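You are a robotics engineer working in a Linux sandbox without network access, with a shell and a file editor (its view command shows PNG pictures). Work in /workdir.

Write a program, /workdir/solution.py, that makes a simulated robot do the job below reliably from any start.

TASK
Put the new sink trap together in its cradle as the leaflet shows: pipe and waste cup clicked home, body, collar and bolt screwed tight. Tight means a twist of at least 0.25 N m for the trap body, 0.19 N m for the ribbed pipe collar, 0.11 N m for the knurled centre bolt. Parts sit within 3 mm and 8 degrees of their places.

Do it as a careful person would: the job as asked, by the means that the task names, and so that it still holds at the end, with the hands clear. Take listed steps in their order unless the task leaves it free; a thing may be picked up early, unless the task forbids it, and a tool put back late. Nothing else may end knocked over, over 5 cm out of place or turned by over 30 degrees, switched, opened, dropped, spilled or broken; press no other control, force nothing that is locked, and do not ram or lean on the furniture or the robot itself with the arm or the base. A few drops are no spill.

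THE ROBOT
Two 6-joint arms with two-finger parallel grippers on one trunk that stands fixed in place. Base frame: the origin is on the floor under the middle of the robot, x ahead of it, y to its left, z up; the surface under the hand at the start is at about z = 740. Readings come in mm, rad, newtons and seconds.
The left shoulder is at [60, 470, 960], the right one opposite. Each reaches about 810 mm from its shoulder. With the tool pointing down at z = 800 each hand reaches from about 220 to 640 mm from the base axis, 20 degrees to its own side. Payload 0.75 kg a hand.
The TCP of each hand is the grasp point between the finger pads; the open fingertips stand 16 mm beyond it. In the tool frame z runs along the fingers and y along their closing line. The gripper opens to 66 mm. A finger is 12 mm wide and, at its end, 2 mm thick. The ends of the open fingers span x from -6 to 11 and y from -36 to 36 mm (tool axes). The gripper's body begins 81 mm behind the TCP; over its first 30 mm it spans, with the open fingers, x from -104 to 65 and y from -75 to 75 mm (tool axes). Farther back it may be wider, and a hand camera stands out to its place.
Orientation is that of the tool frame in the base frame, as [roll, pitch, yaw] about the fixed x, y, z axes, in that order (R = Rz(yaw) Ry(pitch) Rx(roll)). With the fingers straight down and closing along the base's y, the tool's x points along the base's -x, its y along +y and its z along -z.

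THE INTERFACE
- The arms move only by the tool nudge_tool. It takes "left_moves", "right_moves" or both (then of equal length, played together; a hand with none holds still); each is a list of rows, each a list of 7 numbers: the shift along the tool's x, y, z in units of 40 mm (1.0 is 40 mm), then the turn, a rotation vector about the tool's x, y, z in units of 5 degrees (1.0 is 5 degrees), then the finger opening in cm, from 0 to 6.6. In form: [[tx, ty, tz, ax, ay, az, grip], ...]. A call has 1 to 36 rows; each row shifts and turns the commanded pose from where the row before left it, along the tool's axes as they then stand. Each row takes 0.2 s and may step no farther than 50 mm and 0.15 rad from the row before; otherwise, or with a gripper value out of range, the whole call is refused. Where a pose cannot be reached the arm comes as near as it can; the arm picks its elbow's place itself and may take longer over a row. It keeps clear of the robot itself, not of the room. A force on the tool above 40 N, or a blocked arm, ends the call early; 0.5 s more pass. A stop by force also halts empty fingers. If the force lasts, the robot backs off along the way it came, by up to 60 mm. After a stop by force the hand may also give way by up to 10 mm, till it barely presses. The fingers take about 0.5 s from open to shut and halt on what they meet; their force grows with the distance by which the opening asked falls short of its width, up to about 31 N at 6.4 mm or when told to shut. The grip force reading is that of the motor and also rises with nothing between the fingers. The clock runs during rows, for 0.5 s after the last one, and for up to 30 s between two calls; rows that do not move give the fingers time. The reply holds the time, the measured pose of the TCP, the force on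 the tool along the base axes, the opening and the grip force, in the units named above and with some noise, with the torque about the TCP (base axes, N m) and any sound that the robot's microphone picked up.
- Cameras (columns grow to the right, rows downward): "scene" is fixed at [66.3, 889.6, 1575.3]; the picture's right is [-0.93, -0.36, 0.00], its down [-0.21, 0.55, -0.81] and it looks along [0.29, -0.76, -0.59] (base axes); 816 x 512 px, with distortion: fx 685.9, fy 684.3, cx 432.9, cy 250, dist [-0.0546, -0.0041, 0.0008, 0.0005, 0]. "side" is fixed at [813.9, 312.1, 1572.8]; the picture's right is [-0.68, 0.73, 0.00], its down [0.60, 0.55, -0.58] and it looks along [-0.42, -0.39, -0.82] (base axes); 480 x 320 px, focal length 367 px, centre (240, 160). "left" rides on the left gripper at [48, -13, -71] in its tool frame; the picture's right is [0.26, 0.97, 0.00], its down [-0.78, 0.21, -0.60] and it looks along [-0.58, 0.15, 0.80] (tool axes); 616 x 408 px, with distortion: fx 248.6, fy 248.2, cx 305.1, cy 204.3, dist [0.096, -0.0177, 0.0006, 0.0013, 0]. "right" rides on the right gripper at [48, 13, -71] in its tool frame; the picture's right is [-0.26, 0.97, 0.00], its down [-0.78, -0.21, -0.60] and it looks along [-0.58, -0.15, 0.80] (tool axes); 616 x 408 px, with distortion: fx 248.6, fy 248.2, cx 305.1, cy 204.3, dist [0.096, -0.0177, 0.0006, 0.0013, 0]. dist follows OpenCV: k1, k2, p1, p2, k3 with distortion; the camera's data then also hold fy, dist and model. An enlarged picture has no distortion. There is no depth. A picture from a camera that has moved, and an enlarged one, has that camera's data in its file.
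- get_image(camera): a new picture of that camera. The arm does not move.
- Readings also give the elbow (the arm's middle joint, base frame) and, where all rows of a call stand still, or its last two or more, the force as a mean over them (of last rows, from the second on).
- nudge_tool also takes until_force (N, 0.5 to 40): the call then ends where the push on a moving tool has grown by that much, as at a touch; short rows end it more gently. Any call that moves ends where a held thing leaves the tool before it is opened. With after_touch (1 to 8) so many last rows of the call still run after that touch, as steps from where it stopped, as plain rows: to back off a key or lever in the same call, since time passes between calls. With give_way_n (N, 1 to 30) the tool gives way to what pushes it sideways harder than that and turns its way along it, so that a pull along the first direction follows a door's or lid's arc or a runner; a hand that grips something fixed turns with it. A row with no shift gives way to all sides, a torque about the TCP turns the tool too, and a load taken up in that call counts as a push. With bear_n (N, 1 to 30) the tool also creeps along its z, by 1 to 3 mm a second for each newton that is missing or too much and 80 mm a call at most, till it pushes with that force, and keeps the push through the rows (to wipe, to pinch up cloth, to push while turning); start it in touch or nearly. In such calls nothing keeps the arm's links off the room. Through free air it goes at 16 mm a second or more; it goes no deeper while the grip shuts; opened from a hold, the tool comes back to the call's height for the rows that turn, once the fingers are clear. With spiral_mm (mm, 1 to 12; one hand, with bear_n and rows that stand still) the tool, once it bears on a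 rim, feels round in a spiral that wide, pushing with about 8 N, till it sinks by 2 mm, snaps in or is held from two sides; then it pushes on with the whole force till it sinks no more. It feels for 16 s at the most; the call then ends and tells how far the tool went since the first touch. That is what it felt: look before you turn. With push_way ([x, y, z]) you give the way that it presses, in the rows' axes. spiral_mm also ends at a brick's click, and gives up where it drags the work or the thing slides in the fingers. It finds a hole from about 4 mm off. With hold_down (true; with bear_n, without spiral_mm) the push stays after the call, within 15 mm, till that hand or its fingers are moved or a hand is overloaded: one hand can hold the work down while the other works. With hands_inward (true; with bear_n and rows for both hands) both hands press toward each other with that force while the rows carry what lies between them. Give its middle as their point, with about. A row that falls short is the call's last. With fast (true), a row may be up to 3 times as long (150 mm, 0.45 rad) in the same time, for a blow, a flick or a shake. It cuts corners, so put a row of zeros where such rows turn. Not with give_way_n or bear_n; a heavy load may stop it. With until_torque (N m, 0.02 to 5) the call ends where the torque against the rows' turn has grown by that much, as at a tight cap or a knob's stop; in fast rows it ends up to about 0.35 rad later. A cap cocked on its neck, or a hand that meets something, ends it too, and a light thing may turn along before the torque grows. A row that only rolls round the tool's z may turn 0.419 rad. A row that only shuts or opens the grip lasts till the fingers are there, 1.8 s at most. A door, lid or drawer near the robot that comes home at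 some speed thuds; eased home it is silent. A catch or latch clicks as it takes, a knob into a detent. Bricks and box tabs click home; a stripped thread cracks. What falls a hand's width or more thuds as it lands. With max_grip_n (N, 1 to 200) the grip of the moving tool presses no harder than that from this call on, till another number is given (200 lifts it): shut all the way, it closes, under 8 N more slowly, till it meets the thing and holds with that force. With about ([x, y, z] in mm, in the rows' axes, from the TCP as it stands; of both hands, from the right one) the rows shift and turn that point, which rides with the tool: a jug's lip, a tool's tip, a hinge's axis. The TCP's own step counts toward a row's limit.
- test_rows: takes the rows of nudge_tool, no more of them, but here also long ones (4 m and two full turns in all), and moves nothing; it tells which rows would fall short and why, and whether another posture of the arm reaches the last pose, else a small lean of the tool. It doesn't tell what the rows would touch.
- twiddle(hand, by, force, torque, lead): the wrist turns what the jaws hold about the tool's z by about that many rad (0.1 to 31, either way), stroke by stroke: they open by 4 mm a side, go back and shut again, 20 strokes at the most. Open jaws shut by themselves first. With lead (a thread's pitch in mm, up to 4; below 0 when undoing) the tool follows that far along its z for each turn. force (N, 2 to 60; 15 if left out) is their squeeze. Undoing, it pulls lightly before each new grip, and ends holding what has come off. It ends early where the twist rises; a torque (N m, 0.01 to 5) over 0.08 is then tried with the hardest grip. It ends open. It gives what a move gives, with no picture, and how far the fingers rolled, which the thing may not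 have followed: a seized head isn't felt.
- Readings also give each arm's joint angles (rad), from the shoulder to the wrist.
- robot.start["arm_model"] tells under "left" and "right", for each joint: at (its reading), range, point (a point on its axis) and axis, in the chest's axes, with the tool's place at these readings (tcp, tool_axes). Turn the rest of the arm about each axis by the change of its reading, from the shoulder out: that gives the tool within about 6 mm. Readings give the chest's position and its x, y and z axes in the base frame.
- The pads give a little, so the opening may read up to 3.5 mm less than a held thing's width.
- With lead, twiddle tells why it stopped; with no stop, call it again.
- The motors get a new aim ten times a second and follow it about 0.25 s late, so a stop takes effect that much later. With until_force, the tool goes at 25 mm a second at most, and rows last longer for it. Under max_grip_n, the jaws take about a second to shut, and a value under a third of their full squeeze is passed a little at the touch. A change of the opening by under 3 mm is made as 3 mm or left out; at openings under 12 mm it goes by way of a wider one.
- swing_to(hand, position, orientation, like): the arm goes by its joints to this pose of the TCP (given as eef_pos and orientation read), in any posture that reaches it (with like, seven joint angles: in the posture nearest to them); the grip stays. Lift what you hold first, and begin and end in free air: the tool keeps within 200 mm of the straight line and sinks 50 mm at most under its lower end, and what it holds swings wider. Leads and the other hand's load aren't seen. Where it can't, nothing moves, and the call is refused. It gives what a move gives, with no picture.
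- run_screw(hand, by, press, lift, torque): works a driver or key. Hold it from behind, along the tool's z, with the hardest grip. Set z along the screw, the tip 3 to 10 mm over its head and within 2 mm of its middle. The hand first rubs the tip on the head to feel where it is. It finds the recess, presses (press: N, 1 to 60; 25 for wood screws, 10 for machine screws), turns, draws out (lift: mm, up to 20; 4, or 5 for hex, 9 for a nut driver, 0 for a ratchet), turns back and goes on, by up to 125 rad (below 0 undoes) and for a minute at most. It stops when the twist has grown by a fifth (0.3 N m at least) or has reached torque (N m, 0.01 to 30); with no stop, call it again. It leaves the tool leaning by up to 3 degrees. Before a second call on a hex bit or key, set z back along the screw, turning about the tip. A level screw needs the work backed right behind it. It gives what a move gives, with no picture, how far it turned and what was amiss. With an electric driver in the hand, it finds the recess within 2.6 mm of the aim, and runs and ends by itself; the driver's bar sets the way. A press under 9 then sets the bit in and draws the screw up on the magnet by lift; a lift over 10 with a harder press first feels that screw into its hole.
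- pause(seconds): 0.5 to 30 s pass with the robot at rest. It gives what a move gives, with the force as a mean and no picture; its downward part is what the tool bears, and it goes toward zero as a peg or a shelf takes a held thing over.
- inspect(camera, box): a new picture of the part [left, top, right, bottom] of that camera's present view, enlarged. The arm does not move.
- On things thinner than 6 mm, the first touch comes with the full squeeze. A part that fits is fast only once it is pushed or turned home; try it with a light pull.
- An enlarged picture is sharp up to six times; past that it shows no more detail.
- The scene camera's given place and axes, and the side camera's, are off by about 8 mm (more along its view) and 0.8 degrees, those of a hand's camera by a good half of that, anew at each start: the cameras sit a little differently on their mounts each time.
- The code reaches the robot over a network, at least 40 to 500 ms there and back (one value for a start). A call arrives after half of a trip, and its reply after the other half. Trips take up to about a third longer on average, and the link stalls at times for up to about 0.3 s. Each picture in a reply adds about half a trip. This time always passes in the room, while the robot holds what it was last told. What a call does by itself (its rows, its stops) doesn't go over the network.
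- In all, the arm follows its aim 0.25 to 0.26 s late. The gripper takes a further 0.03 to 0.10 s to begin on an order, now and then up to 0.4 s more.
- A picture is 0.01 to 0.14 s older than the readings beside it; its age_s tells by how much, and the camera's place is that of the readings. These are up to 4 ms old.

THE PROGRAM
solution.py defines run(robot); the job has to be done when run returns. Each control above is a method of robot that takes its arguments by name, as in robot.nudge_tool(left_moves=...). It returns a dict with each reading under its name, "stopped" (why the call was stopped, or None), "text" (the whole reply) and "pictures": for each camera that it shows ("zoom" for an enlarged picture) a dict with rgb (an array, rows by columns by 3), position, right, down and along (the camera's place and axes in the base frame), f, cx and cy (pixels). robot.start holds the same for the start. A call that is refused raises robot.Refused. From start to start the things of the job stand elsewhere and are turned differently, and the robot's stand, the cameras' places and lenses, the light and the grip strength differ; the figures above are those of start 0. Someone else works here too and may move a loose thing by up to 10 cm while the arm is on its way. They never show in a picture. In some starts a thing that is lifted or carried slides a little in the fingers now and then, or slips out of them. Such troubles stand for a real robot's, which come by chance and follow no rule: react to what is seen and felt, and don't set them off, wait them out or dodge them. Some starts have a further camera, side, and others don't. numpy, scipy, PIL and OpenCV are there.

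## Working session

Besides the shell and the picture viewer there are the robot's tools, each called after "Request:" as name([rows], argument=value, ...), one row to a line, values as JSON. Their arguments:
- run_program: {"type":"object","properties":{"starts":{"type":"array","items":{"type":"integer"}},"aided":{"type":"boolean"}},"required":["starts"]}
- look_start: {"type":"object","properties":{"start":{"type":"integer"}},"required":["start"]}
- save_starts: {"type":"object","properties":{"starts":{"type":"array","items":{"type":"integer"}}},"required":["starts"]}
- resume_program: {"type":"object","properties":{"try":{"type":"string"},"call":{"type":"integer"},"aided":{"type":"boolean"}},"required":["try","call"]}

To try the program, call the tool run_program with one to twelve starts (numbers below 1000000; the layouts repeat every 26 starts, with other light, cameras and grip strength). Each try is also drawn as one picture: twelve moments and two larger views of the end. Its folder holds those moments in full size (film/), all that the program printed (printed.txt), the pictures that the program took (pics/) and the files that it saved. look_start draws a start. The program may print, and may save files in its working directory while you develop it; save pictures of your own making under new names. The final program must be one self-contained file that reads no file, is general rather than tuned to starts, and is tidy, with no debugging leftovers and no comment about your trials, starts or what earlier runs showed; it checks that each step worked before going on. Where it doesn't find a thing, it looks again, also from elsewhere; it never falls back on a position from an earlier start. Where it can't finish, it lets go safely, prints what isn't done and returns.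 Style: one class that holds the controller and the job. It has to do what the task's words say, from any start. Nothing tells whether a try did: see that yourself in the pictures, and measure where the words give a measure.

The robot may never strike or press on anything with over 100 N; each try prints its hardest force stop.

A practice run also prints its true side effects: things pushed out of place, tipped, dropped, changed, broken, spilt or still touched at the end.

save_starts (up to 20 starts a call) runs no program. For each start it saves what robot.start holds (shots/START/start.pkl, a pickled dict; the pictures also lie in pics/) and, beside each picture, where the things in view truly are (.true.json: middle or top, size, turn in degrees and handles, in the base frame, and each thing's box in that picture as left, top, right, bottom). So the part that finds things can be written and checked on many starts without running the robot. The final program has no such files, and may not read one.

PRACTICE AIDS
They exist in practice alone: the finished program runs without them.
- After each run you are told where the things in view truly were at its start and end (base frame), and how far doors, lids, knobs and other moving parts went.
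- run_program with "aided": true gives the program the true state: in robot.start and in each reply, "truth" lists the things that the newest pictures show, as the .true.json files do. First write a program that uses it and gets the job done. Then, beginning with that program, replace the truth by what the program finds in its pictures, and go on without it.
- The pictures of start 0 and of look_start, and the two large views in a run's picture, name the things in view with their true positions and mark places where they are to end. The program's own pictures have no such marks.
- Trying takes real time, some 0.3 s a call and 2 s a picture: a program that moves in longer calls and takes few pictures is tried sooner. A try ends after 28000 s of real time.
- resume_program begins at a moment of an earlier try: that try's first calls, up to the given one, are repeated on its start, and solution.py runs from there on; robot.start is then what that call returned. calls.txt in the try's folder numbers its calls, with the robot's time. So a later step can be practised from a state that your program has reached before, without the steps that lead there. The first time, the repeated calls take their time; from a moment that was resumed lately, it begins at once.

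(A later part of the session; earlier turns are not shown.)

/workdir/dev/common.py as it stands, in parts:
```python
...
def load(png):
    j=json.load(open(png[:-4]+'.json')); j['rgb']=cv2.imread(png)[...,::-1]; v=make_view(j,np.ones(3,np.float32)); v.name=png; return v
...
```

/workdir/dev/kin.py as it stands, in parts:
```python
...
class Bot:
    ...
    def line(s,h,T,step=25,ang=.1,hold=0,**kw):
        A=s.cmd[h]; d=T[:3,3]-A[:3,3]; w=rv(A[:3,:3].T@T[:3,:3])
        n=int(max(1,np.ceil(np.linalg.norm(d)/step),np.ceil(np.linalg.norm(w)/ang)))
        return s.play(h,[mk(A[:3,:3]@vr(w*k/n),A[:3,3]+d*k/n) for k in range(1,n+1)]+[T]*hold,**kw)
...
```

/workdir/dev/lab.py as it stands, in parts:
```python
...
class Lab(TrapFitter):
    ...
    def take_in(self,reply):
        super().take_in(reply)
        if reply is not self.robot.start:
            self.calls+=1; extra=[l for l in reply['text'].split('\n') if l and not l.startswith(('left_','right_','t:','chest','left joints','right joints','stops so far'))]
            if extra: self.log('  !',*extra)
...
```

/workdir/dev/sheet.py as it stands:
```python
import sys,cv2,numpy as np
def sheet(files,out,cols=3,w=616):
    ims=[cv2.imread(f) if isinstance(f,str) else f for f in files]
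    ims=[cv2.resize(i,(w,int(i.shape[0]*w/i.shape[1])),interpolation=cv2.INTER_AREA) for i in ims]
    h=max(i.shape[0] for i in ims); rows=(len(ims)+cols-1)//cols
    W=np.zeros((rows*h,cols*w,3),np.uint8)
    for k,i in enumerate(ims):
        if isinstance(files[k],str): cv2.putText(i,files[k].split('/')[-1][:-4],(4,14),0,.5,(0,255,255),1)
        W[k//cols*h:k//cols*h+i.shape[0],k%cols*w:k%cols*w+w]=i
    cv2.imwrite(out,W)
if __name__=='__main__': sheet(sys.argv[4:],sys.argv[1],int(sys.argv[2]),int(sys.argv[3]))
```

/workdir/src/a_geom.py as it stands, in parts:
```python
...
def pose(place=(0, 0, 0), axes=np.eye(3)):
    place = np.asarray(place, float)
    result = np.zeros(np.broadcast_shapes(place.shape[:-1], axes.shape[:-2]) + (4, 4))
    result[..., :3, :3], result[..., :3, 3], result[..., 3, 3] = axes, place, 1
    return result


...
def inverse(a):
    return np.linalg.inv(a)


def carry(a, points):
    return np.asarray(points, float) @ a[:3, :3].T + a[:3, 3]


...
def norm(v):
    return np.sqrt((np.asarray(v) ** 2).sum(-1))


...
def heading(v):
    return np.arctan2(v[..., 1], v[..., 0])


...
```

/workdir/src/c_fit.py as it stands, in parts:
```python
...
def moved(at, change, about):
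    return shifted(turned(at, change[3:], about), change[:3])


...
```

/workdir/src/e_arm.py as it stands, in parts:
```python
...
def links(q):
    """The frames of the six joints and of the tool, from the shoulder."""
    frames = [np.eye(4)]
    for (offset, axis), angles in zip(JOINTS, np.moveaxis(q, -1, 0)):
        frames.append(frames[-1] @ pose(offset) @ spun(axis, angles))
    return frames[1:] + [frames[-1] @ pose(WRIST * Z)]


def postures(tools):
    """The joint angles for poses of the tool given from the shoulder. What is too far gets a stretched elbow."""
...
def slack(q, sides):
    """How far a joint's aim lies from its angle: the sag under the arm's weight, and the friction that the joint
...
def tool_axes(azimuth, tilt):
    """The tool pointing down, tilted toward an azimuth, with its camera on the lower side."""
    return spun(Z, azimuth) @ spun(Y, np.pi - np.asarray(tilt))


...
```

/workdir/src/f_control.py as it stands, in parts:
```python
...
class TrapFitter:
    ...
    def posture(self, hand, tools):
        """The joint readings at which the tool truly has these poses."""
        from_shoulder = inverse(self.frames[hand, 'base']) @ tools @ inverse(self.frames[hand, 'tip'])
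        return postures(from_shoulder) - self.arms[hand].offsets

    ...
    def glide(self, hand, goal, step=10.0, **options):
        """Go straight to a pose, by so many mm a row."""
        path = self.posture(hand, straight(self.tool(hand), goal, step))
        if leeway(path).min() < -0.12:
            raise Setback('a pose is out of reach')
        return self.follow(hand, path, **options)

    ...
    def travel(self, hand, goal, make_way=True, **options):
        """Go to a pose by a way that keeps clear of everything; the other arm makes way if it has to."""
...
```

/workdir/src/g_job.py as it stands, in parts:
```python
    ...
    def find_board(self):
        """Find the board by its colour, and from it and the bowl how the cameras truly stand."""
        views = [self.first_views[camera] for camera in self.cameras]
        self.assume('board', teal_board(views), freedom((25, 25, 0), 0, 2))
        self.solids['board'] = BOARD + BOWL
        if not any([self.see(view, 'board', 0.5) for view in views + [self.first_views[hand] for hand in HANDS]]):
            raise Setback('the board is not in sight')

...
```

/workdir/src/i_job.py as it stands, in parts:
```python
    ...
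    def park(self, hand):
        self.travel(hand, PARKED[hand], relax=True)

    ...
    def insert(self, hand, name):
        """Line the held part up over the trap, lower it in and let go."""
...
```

Request:
run_program(starts=[1,2,7,10])

```text
start 1: the program ran to its end; ended at 93 s after 57 calls; force stops 0; side effects: none; picture: runs/046_start1/film.png
truly, at the start (base frame, mm): red bowl seal middle [400.0, 185.0, 761.0], turned -90.0 degrees; blue pipe washer middle [535.0, 205.0, 762.0], turned -90.0 degrees; black waste gasket middle [395.0, -130.0, 761.0], turned -90.0 degrees; waste flange middle [453.0, -320.0, 756.0], turned -138.0 degrees; domed stopper middle [584.0, -226.0, 761.0], turned 141.0 degrees; trap body middle [512.0, 308.0, 790.0], turned 124.0 degrees; tail pipe middle [621.0, 219.0, 797.0], turned 36.0 degrees; ribbed pipe collar middle [492.0, -49.0, 761.0], turned -54.0 degrees; waste cup middle [339.0, -9.0, 773.0], turned 148.0 degrees; knurled centre bolt middle [604.0, -26.0, 770.0], turned 41.0 degrees; trap bowl middle [525.0, 45.0, 778.0], turned -90.0 degrees; teal trap board middle [480.0, 45.0, 755.0], turned -90.0 degrees; leaflet middle [775.0, -37.0, 873.0], turned -90.0 degrees
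truly, at the end (base frame, mm): red bowl seal middle [521.0, 42.0, 804.0], turned -31.0 degrees; blue pipe washer middle [535.0, 205.0, 762.0], turned -90.0 degrees; black waste gasket middle [395.0, -130.0, 761.0], turned -90.0 degrees; waste flange middle [453.0, -320.0, 756.0], turned -138.0 degrees; domed stopper middle [584.0, -226.0, 761.0], turned 141.0 degrees; trap body middle [512.0, 308.0, 790.0], turned 124.0 degrees; tail pipe middle [621.0, 219.0, 797.0], turned 35.0 degrees; ribbed pipe collar middle [492.0, -49.0, 761.0], turned -54.0 degrees; waste cup middle [339.0, -9.0, 773.0], turned 148.0 degrees; knurled centre bolt middle [604.0, -26.0, 770.0], turned 41.0 degrees; trap bowl middle [523.0, 43.0, 781.0], turned -91.0 degrees; teal trap board middle [480.0, 45.0, 755.0], turned -90.0 degrees; leaflet middle [775.0, -37.0, 873.0], turned -90.0 degrees

  28    35   see flange right 0.84 n316 st0.1 at [ -73.4 -361.9    1.4] tilt [  0.1 -29.1]  #39
  28    35   see flange right 0.85 n263 st0.4 at [ -73.4 -361.8    1.1] tilt [  0.  -29.1]  #40
  28    35 recognise flange True 0.64@(-74,-365)T21 0.38@(57,-273)T11 0.25@(177,102)T0 0.84@(-73,-361)T30 4
  28    35   see stopper right 0.89 n157 st0.1 at [  59.6 -271.6   -0.2] tilt [-0.1 -0. ]  #41
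  28    35   see stopper right 0.86 n174 st1.4 at [  59.4 -271.6   -0.2] tilt [-0.1 -0. ]  #42
  28    35 recognise stopper True 0.88@(59,-271)T0 1
  28    35 ===== seal
  28    35 plan seal (False,) {} left 2.8 t20
  30    50   see seal left 0.82 n240 st0.5 at [-124.5  139.6    8. ] tilt [-0.4 -0. ]  #43
  30    50 plan seal (False,) {} left 2.8 t25
  32    58   see seal left 0.84 n243 st0.9 at [-125.1  138.5    8.3] tilt [-0.2  0.3]  #44
  34    60   see seal left 0.84 n205 st0.1 at [-125.1  138.5    8.2] tilt [-0.1  0.3]  #45
  35    62   settle True 0 [0.3 0.2 0.4] 0.2deg
  36    63   shut left seal gap 3.3 gf 34 F [-1.2, 0.8, 1.3] Tz -0.07 tcp [-96.4 137.1  26.6]
  38    65   see seal left 0.85 n157 st10.3 at [-123.4  133.4   40.5] tilt [2.  1.8]  #46
  41    75   see trap left 0.82 n296 st0.3 at [-0.3 -0.7  0. ] tilt [-0.1  0. ] yaw 0.1 #47
  41    75   see seal left 0.87 n157 st0.0 at [-1.3  0.8 72.2] tilt [0.3 0. ]  #48
  42    75   see trap right 0.84 n319 st1.0 at [-0.3 -0.8  0. ] tilt [-0.1  0.1] yaw 0.1 #49
  42    75   see seal right 0.90 n218 st2.2 at [-1.5  1.2 72.5] tilt [0.4 0. ]  #50
  46    81   settle False 4 [ 3.3 -3.   6. ] 0.7deg
  47    81   see trap right 0.79 n275 st1.0 at [-0.1 -0.9  0. ] tilt [-0.1  0. ] yaw 0.1 #51
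  47    81   see seal right 0.87 n217 st3.2 at [ 2.9 -3.3 65.3] tilt [-0.6  0.6]  #52
  51    86   settle True 4 [-0.3 -0.2  0.2] 0.3deg
  52    88   open left seal at [-1.3  0.7 53.4] gap 3.3 gf 34 F [-0.9, 1.3, 1.8] Tz 0.00 tcp [13.4 22.6 70.5]
  56    92   MISS trap right 0.14 n278 st4.7 at [-0.1 -1.   0. ] tilt [-0.1  0. ] yaw 0.1 #53
  56    92   MISS trap right 0.29 n259 st9.0 at [-0.1 -1.   0. ] tilt [-0.1  0. ] yaw 0.1 #54
  56    92   MISS seal right 0.06 n75 st0.5 at [-0.1 -0.9 40. ] tilt [-0.1  0. ]  #55
  57    92   MISS trap left 0.20 n301 st0.9 at [-0.1 -1.   0. ] tilt [-0.1  0. ] yaw 0.1 #56
  57    92   MISS trap left 0.20 n301 st0.7 at [-0.1 -1.   0. ] tilt [-0.1  0. ] yaw 0.1 #57
  57    92   MISS seal left 0.37 n117 st0.9 at [-0.1 -0.9 40. ] tilt [-0.1  0. ]  #58
  57    92 SETBACK the seal is not on the trap

start 2: the program ran to its end; ended at 111 s after 59 calls; force stops 0; side effects: none; picture: runs/046_start2/film.png
truly, at the start (base frame, mm): red bowl seal middle [400.0, 135.0, 761.0], turned -90.0 degrees; blue pipe washer middle [535.0, 155.0, 762.0], turned -90.0 degrees; black waste gasket middle [395.0, -180.0, 761.0], turned -90.0 degrees; waste flange middle [308.0, -271.0, 755.0], turned 29.0 degrees; domed stopper middle [577.0, -217.0, 761.0], turned 103.0 degrees; trap body middle [385.0, 298.0, 790.0], turned 50.0 degrees; tail pipe middle [527.0, 92.0, 797.0], turned 9.0 degrees; ribbed pipe collar middle [509.0, -93.0, 761.0], turned 180.0 degrees; waste cup middle [326.0, -70.0, 773.0], turned 12.0 degrees; knurled centre bolt middle [608.0, -62.0, 770.0], turned -16.0 degrees; teal trap board middle [480.0, -5.0, 755.0], turned -90.0 degrees; trap bowl middle [525.0, -5.0, 778.0], turned -90.0 degrees
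truly, at the end (base frame, mm): red bowl seal middle [525.0, -6.0, 800.0], turned -19.0 degrees; blue pipe washer middle [535.0, 155.0, 762.0], turned -90.0 degrees; black waste gasket middle [395.0, -180.0, 761.0], turned -90.0 degrees; waste flange middle [308.0, -271.0, 755.0], turned 29.0 degrees; domed stopper middle [577.0, -217.0, 761.0], turned 103.0 degrees; trap body middle [385.0, 298.0, 790.0], turned 50.0 degrees; tail pipe middle [527.0, 92.0, 797.0], turned 9.0 degrees; ribbed pipe collar middle [509.0, -93.0, 761.0], turned 179.0 degrees; waste cup middle [326.0, -70.0, 773.0], turned 12.0 degrees; knurled centre bolt middle [608.0, -62.0, 770.0], turned -16.0 degrees; trap bowl middle [524.0, -6.0, 778.0], turned -91.0 degrees; teal trap board middle [480.0, -5.0, 755.0], turned -90.0 degrees; leaflet middle [811.0, 55.0, 873.0], turned -101.0 degrees
-57)T2 1
  28    42   see gasket right 0.84 n212 st0.0 at [-130.8 -175.4    9.6] tilt [-0.1  0. ]  #35
  28    42   see gasket right 0.84 n136 st0.6 at [-130.6 -175.7    9.6] tilt [-0.1  0. ]  #36
  28    42 recognise gasket True 0.84@(-130,-175)T0 1
  28    42   see flange right 0.82 n287 st0.0 at [-214.5 -267.    -1. ] tilt [-24.5   0. ]  #37
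  28    42 recognise flange True 0.82@(-214,-267)T25 1
  28    42   see stopper right 0.88 n155 st0.1 at [  52.9 -212.3   -0.8] tilt [ 0. -0.]  #38
  28    42   see stopper right 0.85 n165 st0.7 at [  52.8 -212.1   -0.8] tilt [ 0. -0.]  #39
  28    42   see stopper right 0.83 n118 st3.5 at [  52.6 -212.3   -0.8] tilt [0. 0.]  #40
  28    42 recognise stopper True 0.86@(52,-212)T0 1
  28    42 ===== seal
  28    42 plan seal (False,) {} left 3.3 t30
  30    57   see seal left 0.83 n243 st0.5 at [-124.5  140.1    8.3] tilt [-0.2  0.1]  #41
  30    57 plan seal (False,) {} left 3.3 t30
  32    66   see seal left 0.86 n243 st0.8 at [-125.7  139.1    8.5] tilt [-0.1  0.3]  #42
  34    69   see seal left 0.86 n230 st0.0 at [-125.7  139.2    8.5] tilt [-0.1  0.3]  #43
  35    71   settle True 0 [0.4 0.1 0.3] 0.2deg
  36    72   shut left seal gap 2.7 gf 33 F [-2.8, 1.2, 0.7] Tz -0.01 tcp [-97.7 136.1  26.6]
  38    74   see seal left 0.89 n184 st2.1 at [-125.7  137.3   40.6] tilt [0.3 0.1]  #44
  41    87   see trap left 0.81 n293 st0.3 at [-0.3 -0.4  0. ] tilt [-0.   0.1] yaw 0.1 #45
  41    87   see seal left 0.91 n184 st0.0 at [-1.4  0.  72.4] tilt [ 0.4 -0.1]  #46
  42    87   see trap right 0.82 n318 st1.6 at [-0.5 -0.5  0. ] tilt [-0.1  0.1] yaw 0.1 #47
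  42    87   see seal right 0.90 n218 st1.9 at [-1.5  0.1 72.4] tilt [ 0.3 -0.1]  #48
  46    94   settle False 4 [2.  1.6 1.9] 0.2deg
  47    94   see trap right 0.79 n271 st0.4 at [-0.4 -0.6  0. ] tilt [-0.1  0.1] yaw 0.1 #49
  47    94   see seal right 0.88 n216 st4.0 at [ 1.6  1.6 61.4] tilt [0.  0.1]  #50
  53   103   settle False 6 [-0.8  1.1 -0.8] 0.2deg
  54   104   open left seal at [ 0.7 -1.  56.8] gap 2.7 gf 33 F [-4.3, 5.9, 1.7] Tz -0.03 tcp [12.5 23.5 73.4]
  58   109   see trap right 0.82 n286 st2.4 at [-0.7 -0.7  0. ] tilt [-0.2  0.1] yaw 0.1 #51
  58   109   MISS seal right 0.19 n116 st0.5 at [-0.4 -0.5 40. ] tilt [-0.1  0.1]  #52
  59   109   see trap left 0.75 n325 st0.1 at [-0.8 -0.7  0. ] tilt [-0.2  0.2] yaw 0.1 #53
  59   109   MISS seal left 0.10 n116 st0.8 at [-0.4 -0.5 40. ] tilt [-0.1  0.1]  #54
  59   109 SETBACK the seal is not on the trap

start 7: the program ran to its end; ended at 111 s after 54 calls; force stops 0; side effects: none; picture: runs/046_start7/film.png
truly, at the start (base frame, mm): red bowl seal middle [350.0, 35.0, 761.0], turned -90.0 degrees; blue pipe washer middle [485.0, 55.0, 762.0], turned -90.0 degrees; black waste gasket middle [345.0, -280.0, 761.0], turned -90.0 degrees; waste flange middle [361.0, -469.0, 756.0], turned 27.0 degrees; domed stopper middle [544.0, -417.0, 761.0], turned 113.0 degrees; trap body middle [293.0, 162.0, 790.0], turned -122.0 degrees; tail pipe middle [546.0, 242.0, 797.0], turned -178.0 degrees; ribbed pipe collar middle [384.0, -96.0, 761.0], turned -16.0 degrees; waste cup middle [467.0, -225.0, 773.0], turned 115.0 degrees; knurled centre bolt middle [551.0, -103.0, 770.0], turned 51.0 degrees; trap bowl middle [475.0, -105.0, 778.0], turned -90.0 degrees; teal trap board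 middle [430.0, -105.0, 755.0], turned -90.0 degrees
truly, at the end (base frame, mm): red bowl seal middle [474.0, -104.0, 801.0], turned -127.0 degrees; blue pipe washer middle [485.0, 55.0, 762.0], turned -90.0 degrees; black waste gasket middle [345.0, -280.0, 761.0], turned -90.0 degrees; waste flange middle [361.0, -469.0, 756.0], turned 27.0 degrees; domed stopper middle [544.0, -417.0, 761.0], turned 113.0 degrees; trap body middle [293.0, 162.0, 790.0], turned -122.0 degrees; tail pipe middle [546.0, 242.0, 797.0], turned -178.0 degrees; ribbed pipe collar middle [384.0, -96.0, 761.0], turned -16.0 degrees; waste cup middle [467.0, -225.0, 773.0], turned 115.0 degrees; knurled centre bolt middle [551.0, -103.0, 770.0], turned 51.0 degrees; trap bowl middle [475.0, -105.0, 778.0], turned -90.0 degrees; teal trap board middle [430.0, -105.0, 755.0], turned -90.0 degrees; leaflet middle [765.0, -174.0, 873.0], turned -104.0 degrees
ee bolt right 0.77 n80 st1.5 at [76.8  2.8 -0.1] tilt [-1.6 -0.9]  #31
  28    47 recognise bolt True 0.85@(77,3)T2 1
  28    47   see gasket right 0.86 n214 st0.0 at [-131.6 -174.1    9.6] tilt [-0.1  0. ]  #32
  28    47   see gasket right 0.88 n136 st6.7 at [-130.9 -175.     9.6] tilt [-0.1  0. ]  #33
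  28    47 recognise gasket True 0.87@(-131,-174)T0 1
  28    47   see flange right 0.82 n314 st0.0 at [-114.9 -360.9    0.5] tilt [ -0.6 -28.1]  #34
  28    47   see flange right 0.85 n288 st0.5 at [-114.9 -360.9    0.1] tilt [ -0.5 -28.1]  #35
  28    47 recognise flange True 0.84@(-114,-360)T29 1
  28    47   see stopper right 0.90 n152 st0.0 at [  69.5 -312.4    0. ] tilt [-0. -0.]  #36
  28    47   see stopper right 0.88 n173 st1.1 at [  69.2 -312.5    0. ] tilt [-0. -0.]  #37
  28    47 recognise stopper True 0.89@(69,-312)T0 1
  28    47 ===== seal
  28    47 plan seal (False,) {} right 2.5 t15
  30    64   see seal right 0.83 n232 st1.4 at [-125.2  140.1    8.2] tilt [-0.  -0.1]  #38
  32    67   see seal right 0.80 n192 st3.5 at [-125.3  140.1    8.3] tilt [-0.1 -0.1]  #39
  33    70   settle True 0 [-0.3  0.3  0.6] 0.2deg
  34    71   shut right seal gap 3.0 gf 28 F [-2.4, -3.3, 1.3] Tz -0.03 tcp [-152.4  145.3   26.9]
  36    73   see seal right 0.84 n131 st12.7 at [-124.3  144.5   37.5] tilt [-2.2  0.8]  #40
  40    90   see trap right 0.74 n254 st0.2 at [-0.3 -0.3  0.1] tilt [-0.  0.] yaw -0.3 #41
  40    90   see seal right 0.87 n131 st0.2 at [-2.1  0.6 74.6] tilt [ 0.3 -0.3]  #42
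  41    90   see trap left 0.68 n315 st1.1 at [-0.4 -0.1  0.1] tilt [-0.1  0. ] yaw -0.3 #43
  41    90   see seal left 0.90 n164 st3.0 at [-2.4  0.5 75.2] tilt [ 0.2 -0.3]  #44
  45    98   settle False 4 [-0.7 -0.2 -1.3] 0.3deg
  46    98   see trap left 0.72 n172 st0.4 at [-0.4  0.1  0.1] tilt [-0.1  0.1] yaw -0.3 #45
  46    98   see seal left 0.87 n161 st1.0 at [-1.3 -0.4 57.7] tilt [-0.  -0.2]  #46
  48   102   settle True 2 [ 0.3 -0.3  0. ] 0.2deg
  49   104   open right seal at [-1.2  0.3 55.2] gap 3.0 gf 29 F [0.4, -0.1, 1.0] Tz 0.01 tcp [-20.3  19.2  73.6]
  53   109   see trap left 0.71 n287 st0.8 at [-0.4  0.1  0.1] tilt [-0.2  0.1] yaw -0.3 #47
  53   109   MISS seal left 0.18 n142 st0.1 at [-0.4  0.1 40. ] tilt [-0.1  0.1]  #48
  54   109   see trap right 0.74 n334 st0.4 at [-0.5 -0.1  0.1] tilt [-0.2  0. ] yaw -0.3 #49
  54   109   MISS seal right 0.33 n104 st1.6 at [-0.4  0.1 40. ] tilt [-0.1  0.1]  #50
  54   109 SETBACK the seal is not on the trap

start 10: the program ran to its end; ended at 84 s after 54 calls; force stops 0; side effects: none; picture: runs/046_start10/film.png
truly, at the start (base frame, mm): red bowl seal middle [400.0, 235.0, 761.0], turned -90.0 degrees; blue pipe washer middle [535.0, 255.0, 762.0], turned -90.0 degrees; black waste gasket middle [395.0, -80.0, 761.0], turned -90.0 degrees; waste flange middle [445.0, -233.0, 757.0], turned 144.0 degrees; domed stopper middle [604.0, 139.0, 761.0], turned -177.0 degrees; trap body middle [334.0, 380.0, 790.0], turned 3.0 degrees; tail pipe middle [620.0, 258.0, 797.0], turned 10.0 degrees; ribbed pipe collar middle [407.0, 139.0, 761.0], turned -26.0 degrees; waste cup middle [324.0, 52.0, 773.0], turned 164.0 degrees; knurled centre bolt middle [587.0, 7.0, 770.0], turned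 -99.0 degrees; trap bowl middle [525.0, 95.0, 778.0], turned -90.0 degrees; teal trap board middle [480.0, 95.0, 755.0], turned -90.0 degrees
truly, at the end (base frame, mm): red bowl seal middle [526.0, 96.0, 800.0], turned -27.0 degrees; blue pipe washer middle [535.0, 255.0, 762.0], turned -90.0 degrees; black waste gasket middle [395.0, -80.0, 761.0], turned -90.0 degrees; waste flange middle [445.0, -233.0, 757.0], turned 144.0 degrees; domed stopper middle [604.0, 139.0, 761.0], turned -177.0 degrees; trap body middle [334.0, 380.0, 790.0], turned 3.0 degrees; tail pipe middle [620.0, 258.0, 797.0], turned 10.0 degrees; ribbed pipe collar middle [407.0, 139.0, 761.0], turned -26.0 degrees; waste cup middle [324.0, 52.0, 773.0], turned 164.0 degrees; knurled centre bolt middle [587.0, 7.0, 770.0], turned -99.0 degrees; trap bowl middle [526.0, 95.0, 778.0], turned -89.0 degrees; teal trap board middle [480.0, 95.0, 755.0], turned -90.0 degrees; leaflet middle [819.0, 118.0, 873.0], turned -91.0 degrees
 [ 63.  -87.3  -0.7] tilt [-1.6 -1. ]  #32
  28    37 recognise bolt True 0.88@(62,-87)T1 1
  28    37   see gasket right 0.82 n188 st0.0 at [-129.9 -175.9    9.2] tilt [-0. -0.]  #33
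  28    37   see gasket right 0.81 n214 st2.9 at [-130.3 -175.8    9.2] tilt [-0.1 -0. ]  #34
  28    37   see gasket right 0.79 n203 st1.3 at [-130.4 -175.9    9.2] tilt [-0.1 -0. ]  #35
  28    37 recognise gasket True 0.81@(-129,-175)T0 1
  28    37   see flange right 0.87 n259 st0.0 at [ -80.6 -329.2    0.5] tilt [ 0. -0.]  #36
  28    37   see flange right 0.88 n313 st0.2 at [ -80.7 -329.2    0.5] tilt [ 0. -0.]  #37
  28    37 recognise flange True 0.88@(-80,-329)T0 1
  28    37   see stopper left 0.88 n173 st0.2 at [79.5 43.3 -0.7] tilt [-0.  0.]  #38
  28    37   see stopper right 0.89 n156 st2.3 at [79.5 43.6 -0.7] tilt [-0.  0.]  #39
  28    37 recognise stopper True 0.88@(79,43)T0 1
  28    37 ===== seal
  28    37 plan seal (False,) {} left 2.6 t15
  30    51   see seal left 0.84 n245 st0.2 at [-125.   138.8    8. ] tilt [-0.2  0. ]  #40
  32    53   see seal left 0.83 n202 st2.0 at [-125.   138.6    8. ] tilt [-0.2  0.1]  #41
  34    56   settle True 1 [ 0.4  0.6 -0.6] 0.5deg
  35    57   shut left seal gap 3.9 gf 32 F [-1.6, 0.8, 0.6] Tz -0.04 tcp [-96.5 138.9  25.2]
  37    59   see seal left 0.82 n154 st10.5 at [-122.6  135.6   39.1] tilt [1.4 0.9]  #42
  40    68   see trap left 0.78 n266 st0.4 at [-0.1 -0.6  0. ] tilt [0. 0.] yaw 0.2 #43
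  40    68   see seal left 0.84 n154 st0.0 at [-2.  -1.2 74. ] tilt [ 0.3 -0.1]  #44
  41    68   see trap right 0.76 n319 st1.1 at [-0.1 -0.7  0. ] tilt [0. 0.] yaw 0.2 #45
  41    68   see seal right 0.92 n212 st2.7 at [-2.2 -0.8 74.4] tilt [ 0.4 -0.2]  #46
  44    73   settle True 3 [0.5 0.1 0.8] 0.1deg
  45    73   see trap right 0.69 n255 st0.6 at [-0.1 -0.9  0. ] tilt [ 0. -0.] yaw 0.2 #47
  45    73   see seal right 0.84 n215 st0.6 at [ 0.5 -0.4 59.9] tilt [ 0.1 -0.1]  #48
  48    77   settle True 3 [-0.3 -0.2 -0.1] 0.1deg
  49    79   open left seal at [ 0.4  0.6 54.6] gap 3.9 gf 33 F [1.1, -1.1, 2.9] Tz 0.00 tcp [13.4 24.1 70. ]
  53    83   see trap right 0.66 n266 st0.6 at [ 0.1 -0.9  0. ] tilt [0. 0.] yaw 0.2 #49
  53    83   MISS seal right 0.03 n142 st0.0 at [-0.1 -0.9 40. ] tilt [ 0. -0.]  #50
  54    83   see trap left 0.77 n332 st1.9 at [ 0.2 -0.8  0. ] tilt [-0.  0.] yaw 0.2 #51
  54    83   MISS seal left 0.36 n99 st1.9 at [-0.1 -0.9 40. ] tilt [ 0. -0.]  #52
  54    83 SETBACK the seal is not on the trap
```

```bash
cd /workdir/runs; python ../dev/sheet.py /tmp/s.jpg 4 420 046_start1/dbg_05[2358].jpg 046_start2/dbg_05[024].jpg 046_start7/dbg_048.jpg 046_start7/dbg_050.jpg 046_start10/dbg_0{48,50,52}.jpg; tail -22 046_start1/calls.txt
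```

```text
36 63.2 s nudge_tool
37 64.9 s nudge_tool
38 65.0 s inspect
39 70.5 s nudge_tool
40 75.4 s nudge_tool
41 75.5 s inspect
42 75.9 s inspect
43 77.5 s nudge_tool
44 78.7 s nudge_tool
45 80.0 s nudge_tool
46 81.2 s nudge_tool
47 81.3 s inspect
48 82.8 s nudge_tool
49 84.0 s nudge_tool
50 85.2 s nudge_tool
51 86.5 s nudge_tool
52 87.9 s nudge_tool
53 88.8 s nudge_tool
54 89.8 s nudge_tool
55 92.0 s nudge_tool
56 92.2 s inspect
57 92.5 s inspect
```

View /tmp/s.jpg

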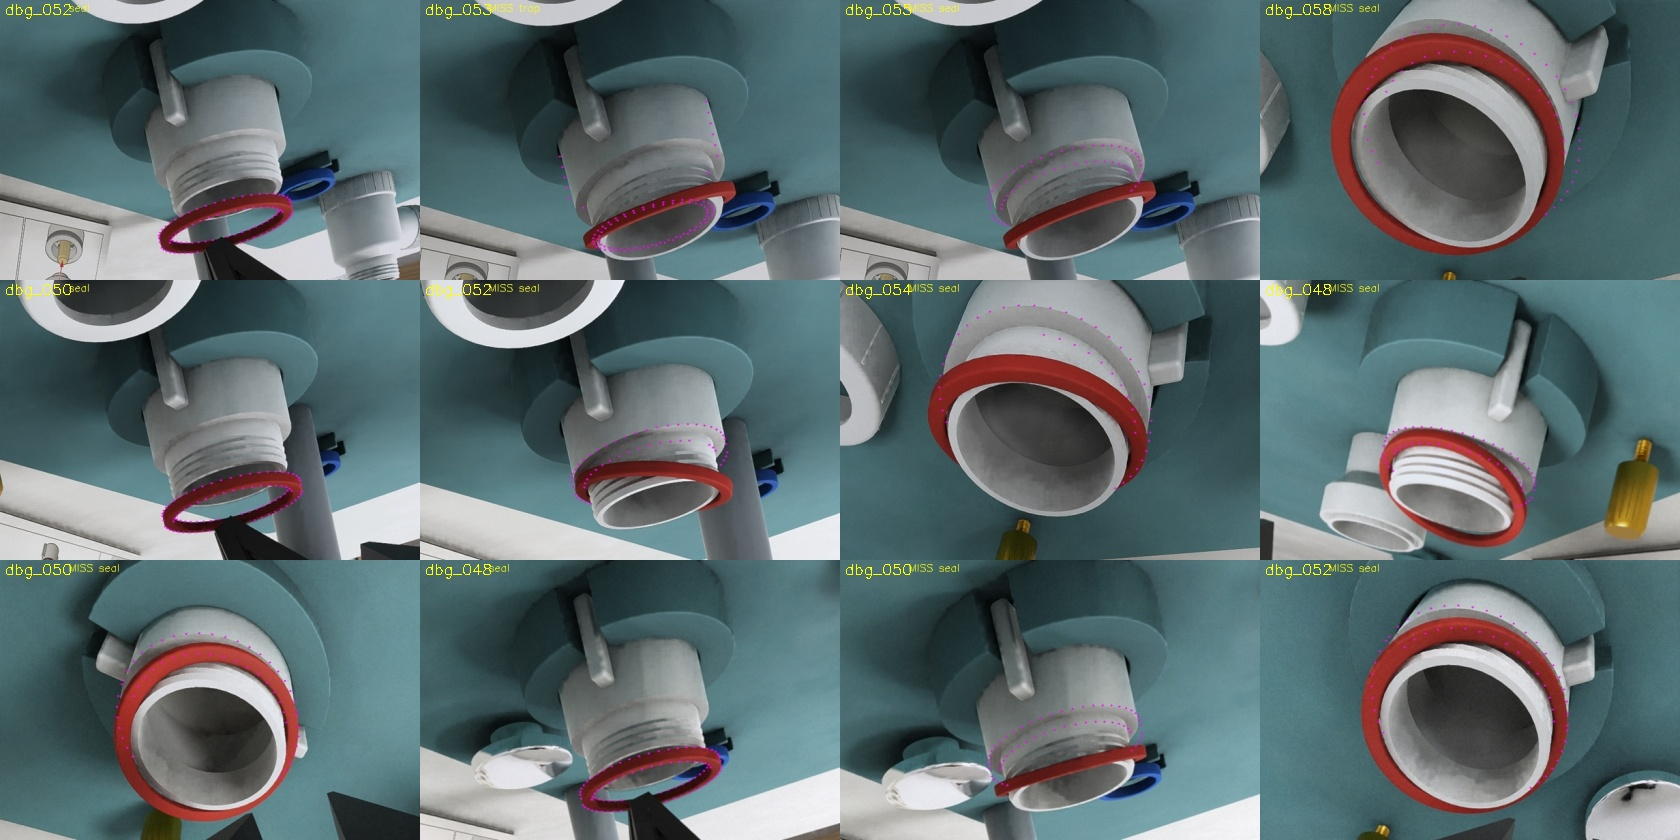

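```bash
cd /workdir; cat > solution.py <<'EOF'
import sys; sys.path.insert(0,'/workdir/dev')
from lab import *
class L2(Lab):
    def play(self,hand,aims,**o):
        arm=self.arms[hand]; c=self.cmd.setdefault(hand,links(arm.aim)[6])
        rel=inverse(links(arm.aim)[6])@links(aims)[6]; C=postures(c@rel); self.cmd[hand]=c@rel[-1]; t0=self.reply['t']; q0=arm.q
        ok=super().play(hand,aims,**o)
        self.rec.append(dict(hand=hand,C=C,q0=q0,q=arm.q,t0=t0,t=self.reply['t'],sides=arm.sides.copy(),goal=getattr(self,'goalq',None),ok=ok,F=self.reply[hand+'_contact_force'],Tq=self.reply[hand+'_ft_torque'])); return ok
def run(robot):
    L=L2(robot); L.cmd={}; L.rec=[]; L.pictures=False
    L.find_board(); rng=np.random.default_rng(int(robot.start['left_eef_pos'][0]*10))
    for hand,z,tilt in (('left',150,30),('right',230,45)):
        P=carry(L.frames['board'],(0,0,z)); T0=pose(P)@tool_axes(heading(P-SHOULDERS[hand][:3,3]),tilt*DEG)
        L.travel(hand,T0,rest=2)
        for k in range(14):
            T=moved(T0,np.r_[rng.normal(size=3)*(2,2,5),rng.normal(size=3)*.01],P); L.goalq=L.posture(hand,T)
            for i in range(3): L.glide(hand,T,rest=2)
            if k%2:
                for w in (1,3):
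                    q0=L.arms[hand].q; t0=L.reply['t']; L.take_in(robot.pause(seconds=w)); L.rec.append(dict(hand=hand,C=L.rec[-1]['C'][-1:],q0=q0,q=L.arms[hand].q,t0=t0,t=L.reply['t'],sides=L.arms[hand].sides.copy(),goal=None,ok=True,F=L.reply[hand+'_contact_force'],Tq=L.reply[hand+'_ft_torque']))
        L.goalq=None; L.park(hand)
    pickle.dump(L.rec,open('rec.pkl','wb'))
EOF
```

```text
(no output)
```

Request:
run_program(starts=[1,7])

```text
start 1: the program ran to its end; ended at 198 s after 116 calls; force stops 0; side effects: none; picture: runs/047_start1/film.png
truly, at the start (base frame, mm): red bowl seal middle [400.0, 185.0, 761.0], turned -90.0 degrees; blue pipe washer middle [535.0, 205.0, 762.0], turned -90.0 degrees; black waste gasket middle [395.0, -130.0, 761.0], turned -90.0 degrees; waste flange middle [453.0, -320.0, 756.0], turned -138.0 degrees; domed stopper middle [584.0, -226.0, 761.0], turned 141.0 degrees; trap body middle [512.0, 308.0, 790.0], turned 124.0 degrees; tail pipe middle [621.0, 219.0, 797.0], turned 36.0 degrees; ribbed pipe collar middle [492.0, -49.0, 761.0], turned -54.0 degrees; waste cup middle [339.0, -9.0, 773.0], turned 148.0 degrees; knurled centre bolt middle [604.0, -26.0, 770.0], turned 41.0 degrees; trap bowl middle [525.0, 45.0, 778.0], turned -90.0 degrees; teal trap board middle [480.0, 45.0, 755.0], turned -90.0 degrees; leaflet middle [775.0, -37.0, 873.0], turned -90.0 degrees
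truly, at the end (base frame, mm): red bowl seal middle [400.0, 185.0, 761.0], turned -90.0 degrees; blue pipe washer middle [535.0, 205.0, 762.0], turned -90.0 degrees; black waste gasket middle [395.0, -130.0, 761.0], turned -90.0 degrees; waste flange middle [453.0, -320.0, 756.0], turned -138.0 degrees; domed stopper middle [584.0, -226.0, 761.0], turned 141.0 degrees; trap body middle [512.0, 308.0, 790.0], turned 124.0 degrees; tail pipe middle [621.0, 219.0, 797.0], turned 36.0 degrees; ribbed pipe collar middle [492.0, -49.0, 761.0], turned -54.0 degrees; waste cup middle [339.0, -9.0, 773.0], turned 148.0 degrees; knurled centre bolt middle [604.0, -26.0, 770.0], turned 41.0 degrees
   0     0   see board scene 0.79 n556 st1.3 at [531.   42.8 750. ] tilt [0. 0.] yaw 0.1 #1
   0     0   see board side 0.75 n409 st1.1 at [523.8  42.6 750. ] tilt [0. 0.] yaw -0.3 #2
   0     0   see board left 0.79 n392 st0.7 at [522.6  42.8 750. ] tilt [0. 0.] yaw -0.2 #3
   0     0   see board right 0.77 n208 st2.9 at [525.2  45.3 750. ] tilt [0. 0.] yaw -0.1 #4

start 7: the program crashed; ended at 4 s after 1 calls; force stops 0; side effects: none; picture: runs/047_start7/film.png
truly, at the start (base frame, mm): red bowl seal middle [350.0, 35.0, 761.0], turned -90.0 degrees; blue pipe washer middle [485.0, 55.0, 762.0], turned -90.0 degrees; black waste gasket middle [345.0, -280.0, 761.0], turned -90.0 degrees; waste flange middle [361.0, -469.0, 756.0], turned 27.0 degrees; domed stopper middle [544.0, -417.0, 761.0], turned 113.0 degrees; trap body middle [293.0, 162.0, 790.0], turned -122.0 degrees; tail pipe middle [546.0, 242.0, 797.0], turned -178.0 degrees; ribbed pipe collar middle [384.0, -96.0, 761.0], turned -16.0 degrees; waste cup middle [467.0, -225.0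, 773.0], turned 115.0 degrees; knurled centre bolt middle [551.0, -103.0, 770.0], turned 51.0 degrees; trap bowl middle [475.0, -105.0, 778.0], turned -90.0 degrees; teal trap board middle [430.0, -105.0, 755.0], turned -90.0 degrees
truly, at the end (base frame, mm): red bowl seal middle [350.0, 35.0, 761.0], turned -90.0 degrees; blue pipe washer middle [485.0, 55.0, 762.0], turned -90.0 degrees; black waste gasket middle [345.0, -280.0, 761.0], turned -90.0 degrees; waste flange middle [361.0, -469.0, 756.0], turned 27.0 degrees; domed stopper middle [544.0, -417.0, 761.0], turned 113.0 degrees; trap body middle [293.0, 162.0, 790.0], turned -122.0 degrees; tail pipe middle [546.0, 242.0, 797.0], turned -178.0 degrees; ribbed pipe collar middle [384.0, -96.0, 761.0], turned -16.0 degrees; waste cup middle [467.0, -225.0, 773.0], turned 115.0 degrees; knurled centre bolt middle [551.0, -103.0, 770.0], turned 51.0 degrees; trap bowl middle [475.0, -105.0, 778.0], turned -90.0 degrees; teal trap board middle [430.0, -105.0, 755.0], turned -90.0 degrees; leaflet middle [765.0, -174.0, 873.0], turned -104.0 degrees
   0     0   see board scene 0.78 n385 st1.7 at [ 483.1 -100.3  750. ] tilt [0. 0.] yaw 0.1 #1
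   0     0   see board side 0.81 n370 st0.5 at [ 481.5 -104.9  750. ] tilt [0. 0.] yaw 0.1 #2
   0     0   see board left 0.74 n177 st3.4 at [ 478.  -109.3  750. ] tilt [0. 0.] yaw -0.0 #3
   0     0   see board right 0.82 n189 st0.8 at [ 475.3 -107.9  750. ] tilt [0. 0.] yaw -0.1 #4
Traceback (most recent call last):
  File "solution.py", line 17, in run
    for i in range(3): L.glide(hand,T,rest=2)
                       ~~~~~~~^^^^^^^^^^^^^^^
  File "/tmp/all_src_1000.py", line 1010, in glide
    raise Setback('a pose is out of reach')
common.Setback: a pose is out of reach
```

```bash
cd /workdir; cat > dev/t_rec.py <<'EOF'
from lab import *
R=pickle.load(open(sys.argv[1],'rb')); np.set_printoptions(precision=1,suppress=True,linewidth=200,formatter={'float':lambda x:'%5.1f'%x})
for r in R[int(sys.argv[2]):int(sys.argv[3])]:
    lag=(r['C'][-1]-r['q']-slack(r['q'],0))*1000
    g=r['goal']
    print(r['hand'][0],'%.1f'%(r['t']-r['t0']),'want',(g-r['q0'])*1000 if g is not None else ' '*37,'moved',(r['q']-r['q0'])*1000,'lag',lag, 'err %.1f'%norm(links(g)[6][:3,3]-links(r['q'])[6][:3,3]) if g is not None else '')
print(slack(r['q'],1)*1000-slack(r['q'],0)*1000, r['q'])
EOF
python dev/t_rec.py runs/047_start1/rec.pkl 0 42
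```

```text
l 4.9 want                                       moved [301.9 495.2 -143.3  16.9 -898.6 1011.1] lag [  0.3  18.3  -8.2  -1.6  -6.9   1.9] 
l 1.2 want [ -9.6   7.0 -17.8  24.6  12.3 -26.6] moved [-10.8  10.5 -24.1  28.0  17.4 -29.6] lag [ -3.9  15.0  -2.0  -4.8  -6.4  -0.3] err 0.6
l 1.3 want [  1.2  -3.4   6.3  -3.4  -5.1   3.0] moved [  0.5  -5.3  10.5  -1.3  -9.6   1.7] lag [  2.4 -27.2   7.8 -12.1  -7.7   6.2] err 0.2
l 1.2 want [  0.6   1.9  -4.2  -2.1   4.6   1.3] moved [  3.6  -0.7   0.9  -8.8   0.6   7.2] lag [ -0.8  19.2 -10.9  -5.3   2.0   0.2] err 1.0
l 1.2 want [  3.7   0.1   6.6 -19.7 -12.5   6.3] moved [  4.3   0.8  12.2 -26.1 -17.9  12.0] lag [ -1.5  18.4  -3.5   1.0   1.9  -5.4] err 2.3
l 1.3 want [ -0.6  -0.8  -5.6   6.4   5.3  -5.6] moved [ -1.7  -0.6 -11.9  19.2  12.1 -16.9] lag [ -3.7 -15.1 -10.4  -6.5   0.6   0.9] err 2.1
l 1.2 want [  1.1  -0.1   6.3 -12.8  -6.7  11.3] moved [ -0.0  -0.4   1.7 -18.1  -5.1  14.9] lag [  0.6 -20.5   7.3  -6.4  -6.5   2.5] err 2.5
l 1.6 want                                       moved [  0.1  -1.4   2.4   0.0  -1.7   0.0] lag [  0.5 -19.1   4.9  -6.4  -4.8   2.5] 
l 3.7 want                                       moved [  0.6  -1.6   1.4   0.1  -0.5   0.1] lag [ -0.1 -17.6   3.5  -6.6  -4.3   2.4] 
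l 1.2 want [  7.6  14.0 -23.7 -27.0  30.1  31.1] moved [  3.6  21.5 -31.9 -22.0  37.3  24.7] lag [  4.6  11.7   2.1 -11.5  -8.0   9.1] err 3.0
l 1.3 want [  4.0  -7.6   8.2  -5.0  -7.1   6.4] moved [  6.5  -4.0   0.6 -11.4  -2.0  12.0] lag [  2.4 -36.0  23.6  -5.5 -18.8   3.9] err 1.0
l 1.2 want [ -2.4  -3.6   7.6   6.4  -5.1  -5.5] moved [ -0.6  -9.6  18.2   5.9 -15.8  -2.9] lag [ -4.8 -29.9  12.9   0.3  -8.1  -4.1] err 1.4
l 1.2 want [-11.0   9.4 -12.0  40.9   6.5 -28.1] moved [-11.2   9.1  -6.9  36.3   5.5 -23.1] lag [ -4.7  14.2  -5.6   5.1  -1.6  -9.5] err 2.2
l 1.3 want [  0.3   0.3  -5.2   4.5   1.0  -5.1] moved [ -1.6   0.9  -2.5  16.2   0.6 -18.0] lag [ -1.4  13.6  -8.2  -6.6  -1.2   3.4] err 1.5
l 1.2 want [  1.9  -0.6  -2.7 -11.7   0.4  12.9] moved [  4.3   0.6 -16.0 -19.9   1.8  22.5] lag [  0.4 -15.0   5.6  -3.7  -2.7  -1.0] err 5.2
l 1.6 want                                       moved [  0.7  -0.3  -1.4  -1.7   0.6   0.5] lag [ -0.2 -14.7   7.0  -2.0  -3.3  -1.5] 
l 3.7 want                                       moved [  0.2  -1.1  -1.4   0.3  -0.5   0.0] lag [ -0.5 -13.6   8.4  -2.3  -2.8  -1.5] 
l 1.2 want [ -2.6 -22.3  44.6   1.0 -31.2  -1.3] moved [ -4.1 -22.8  50.4   3.3 -31.6  -6.7] lag [ -3.6 -30.6  12.0  -0.7  -7.3  -0.6] err 2.4
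l 1.3 want [  1.4   0.5  -5.8  -2.2   0.3   5.5] moved [  1.5  -0.2  -5.9  -0.7  -3.5   3.4] lag [  1.7  -8.6  -0.9  -7.3  -1.6   6.5] err 1.2
l 1.2 want [ -0.1   0.7   0.1  -1.5   3.8   2.1] moved [  1.3   1.5  -0.9 -13.1   4.6  15.5] lag [ -0.1  12.6   1.9   4.4   1.0  -6.9] err 0.8
l 1.2 want [ -4.1  -3.2  15.8  28.6  -6.3 -40.0] moved [ -4.3  -8.5  23.7  41.9  -6.9 -46.7] lag [ -5.1 -25.3   4.8  -3.4  -3.2  -5.5] err 2.4
l 1.3 want [  0.2   5.4  -8.0 -13.3   0.6   6.7] moved [ -0.0   5.5  -1.7 -10.2  -1.6  -0.1] lag [ -4.2  18.0 -14.7 -11.6   2.4   6.4] err 2.6
l 1.2 want [  0.2  -0.2  -6.2  -3.1   2.2   6.9] moved [ -0.5  -0.1 -15.6  -9.2  14.2   8.8] lag [ -2.5  10.6  -5.3  -5.4  -7.5   4.4] err 2.7
l 1.6 want                                       moved [ -0.0   0.6  -2.1   0.0   1.3   0.0] lag [ -2.4  10.0  -3.1  -5.4  -8.8   4.4] 
l 3.7 want                                       moved [ -0.3   0.4  -2.1  -0.1   0.1  -0.1] lag [ -2.1   9.6  -1.1  -5.3  -8.8   4.5] 
l 1.2 want [  5.8 -16.8  24.9 -20.5 -13.5  36.0] moved [  3.9 -16.4  25.6 -20.4 -17.6  31.5] lag [  3.0 -26.3   8.3  -6.0  -9.4   9.4] err 1.3
l 1.3 want [  1.9  -0.4  -0.6  -0.1   4.1   4.5] moved [  2.3  -0.6  -0.5  -2.0   4.1   4.1] lag [  2.7 -26.2   0.0  -4.0  -4.0   9.8] err 0.1
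l 1.2 want [ -0.3   0.2  -0.1   1.9   0.0   0.4] moved [ -0.4  -0.8   0.1   1.7  -4.0   6.5] lag [  0.9 -16.4  -1.9   1.4   0.1   3.6] err 1.2
l 1.2 want [-17.1  -7.3  12.6  59.9 -16.5 -63.3] moved [-17.8  -6.3  13.4  60.6 -13.8 -61.1] lag [ -2.0 -26.1   7.3   1.0  -8.1  -3.8] err 1.4
l 1.3 want [  0.7  -1.0  -0.7  -0.7  -2.7  -2.1] moved [ -0.1  -1.1  -7.1   0.5   0.1  -6.5] lag [  2.7 -26.1   4.2  -3.8 -11.0   0.6] err 2.6
l 1.2 want [  0.8   0.1   6.4  -1.2  -2.8   4.4] moved [  1.0  -1.2  21.7   0.1 -17.5  -0.3] lag [  4.0 -22.1  -1.9  -6.6   3.8  10.3] err 3.9
l 1.6 want                                       moved [  0.4  -1.1   1.0  -0.2  -0.7   0.1] lag [  3.6 -21.0  -2.8  -6.4   4.6  10.2] 
l 3.7 want                                       moved [  0.7  -1.5   0.3   0.1   0.3  -0.1] lag [  2.8 -19.5  -3.2  -6.5   4.2  10.3] 
l 1.2 want [ 18.2  25.8 -39.5 -48.4  31.0  39.8] moved [ 17.2  24.8 -45.0 -47.1  41.0  41.6] lag [  4.8  19.8  -9.8  -7.1  -0.3   7.6] err 1.8
l 1.2 want [  0.9   1.0   5.4  -1.3 -10.0  -1.8] moved [  4.3   5.6   0.8  -6.6  -8.6   1.7] lag [  1.4  15.3   7.7  -1.8  -7.0  -0.8] err 2.0
l 1.3 want [ -3.4  -4.6   4.7   5.4  -1.4  -3.5] moved [ -1.8  -2.0   2.9   6.7  -2.0  -0.4] lag [ -5.6 -31.1  10.2   1.9  -6.8  -4.1] err 1.6
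l 1.2 want [  0.8  -9.4  16.2 -21.6  -4.3  13.2] moved [ -0.0 -12.6  20.3 -16.9  -7.1  14.0] lag [ -0.3 -27.7   6.1  -8.0  -4.0   0.4] err 0.8
l 1.3 want [  0.8   3.3  -4.1  -4.7   2.8  -0.8] moved [  0.4   2.8  -5.2  -8.8   4.9  -4.6] lag [  0.9  16.1  -6.0  -4.1  -0.7   0.2] err 1.0
l 1.2 want [  0.5   0.5   1.1   4.1  -2.2   3.8] moved [  0.0   1.3   3.3   3.2  -5.2   8.2] lag [  1.3  15.4   4.8   1.8  -3.0  -0.2] err 1.1
l 1.6 want                                       moved [  0.2  -1.1   2.9   0.1  -1.1   0.1] lag [  1.1  16.5   1.8   1.7  -1.9  -0.3] 
l 3.7 want                                       moved [  0.3   1.8   1.3   0.1  -0.4   0.1] lag [  0.7  14.7   0.5   1.7  -1.5  -0.4] 
l 1.2 want [ -4.0  24.1 -38.0  16.1  16.5   2.8] moved [ -7.8  22.7 -37.4  26.5  18.9  -3.9] lag [ -0.3  17.0  -9.0  -8.5   0.2   6.4] err 1.2
[  2.7  21.8   6.5   2.5   2.7   2.5] [ -0.7   0.7   1.1   0.0   0.8  -0.0]
```

```bash
cd /workdir; cat > solution.py <<'EOF'
import sys; sys.path.insert(0,'/workdir/dev')
from lab import *
def run(robot):
    L=Lab(robot); L.pictures=False; L.log=lambda *a:0
    L.find_board(); rec=[]
    hand='left' if L.frames['board'][1,3]>-20 else 'right'
    P=carry(L.frames['board'],(0,0,180)); T0=pose(P)@tool_axes(heading(P-SHOULDERS[hand][:3,3]),40*DEG)
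    L.travel(hand,T0,relax=True); arm=L.arms[hand]
    step=np.array([.7,2,1,1.5,1,1.5])/1000
    for sgn,n in ((1,20),(-1,36),(1,36)):
        for k in range(n):
            L.play(hand,(arm.aim+sgn*step)[None]); rec.append((arm.aim.copy(),arm.q.copy(),L.reply['t'],L.reply[hand+'_ft_torque'],L.reply[hand+'_contact_force']))
    pickle.dump(rec,open('rec.pkl','wb'))
EOF
cat > dev/plot.py <<'EOF'
import numpy as np, cv2
def plot(series,w=520,h=360,title='',dots=True):
    im=np.full((h,w,3),255,np.uint8); X=np.concatenate([s[0] for s in series]); Y=np.concatenate([s[1] for s in series])
    x0,x1,y0,y1=X.min(),X.max()+1e-9,Y.min(),Y.max()+1e-9; cols=[(200,0,0),(0,0,220),(0,150,0),(0,140,200),(160,0,160),(90,90,90)]
    f=lambda x,y:(int(45+(x-x0)/(x1-x0)*(w-55)),int(h-22-(y-y0)/(y1-y0)*(h-44)))
    for v in np.linspace(y0,y1,5): cv2.putText(im,'%.3g'%v,(0,f(x0,v)[1]),0,.4,(0,0,0)); cv2.line(im,f(x0,v),f(x1,v),(225,225,225))
    for v in np.linspace(x0,x1,5): cv2.putText(im,'%.3g'%v,(f(v,y0)[0]-15,h-5),0,.4,(0,0,0))
    for k,(xs,ys) in enumerate(series):
        p=[f(x,y) for x,y in zip(xs,ys)]
        for a,b in zip(p,p[1:]): cv2.line(im,a,b,cols[k%6],1,cv2.LINE_AA)
        if dots:
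            for a in p: cv2.circle(im,a,2,cols[k%6],-1)
    cv2.putText(im,title,(60,14),0,.5,(0,0,0)); return im
def grid(ims,cols,path='/tmp/p.png'):
    ims=ims+[ims[0]*0]*(-len(ims)%cols); cv2.imwrite(path,np.vstack([np.hstack(ims[i:i+cols]) for i in range(0,len(ims),cols)]))
EOF
```

```text
(no output)
```

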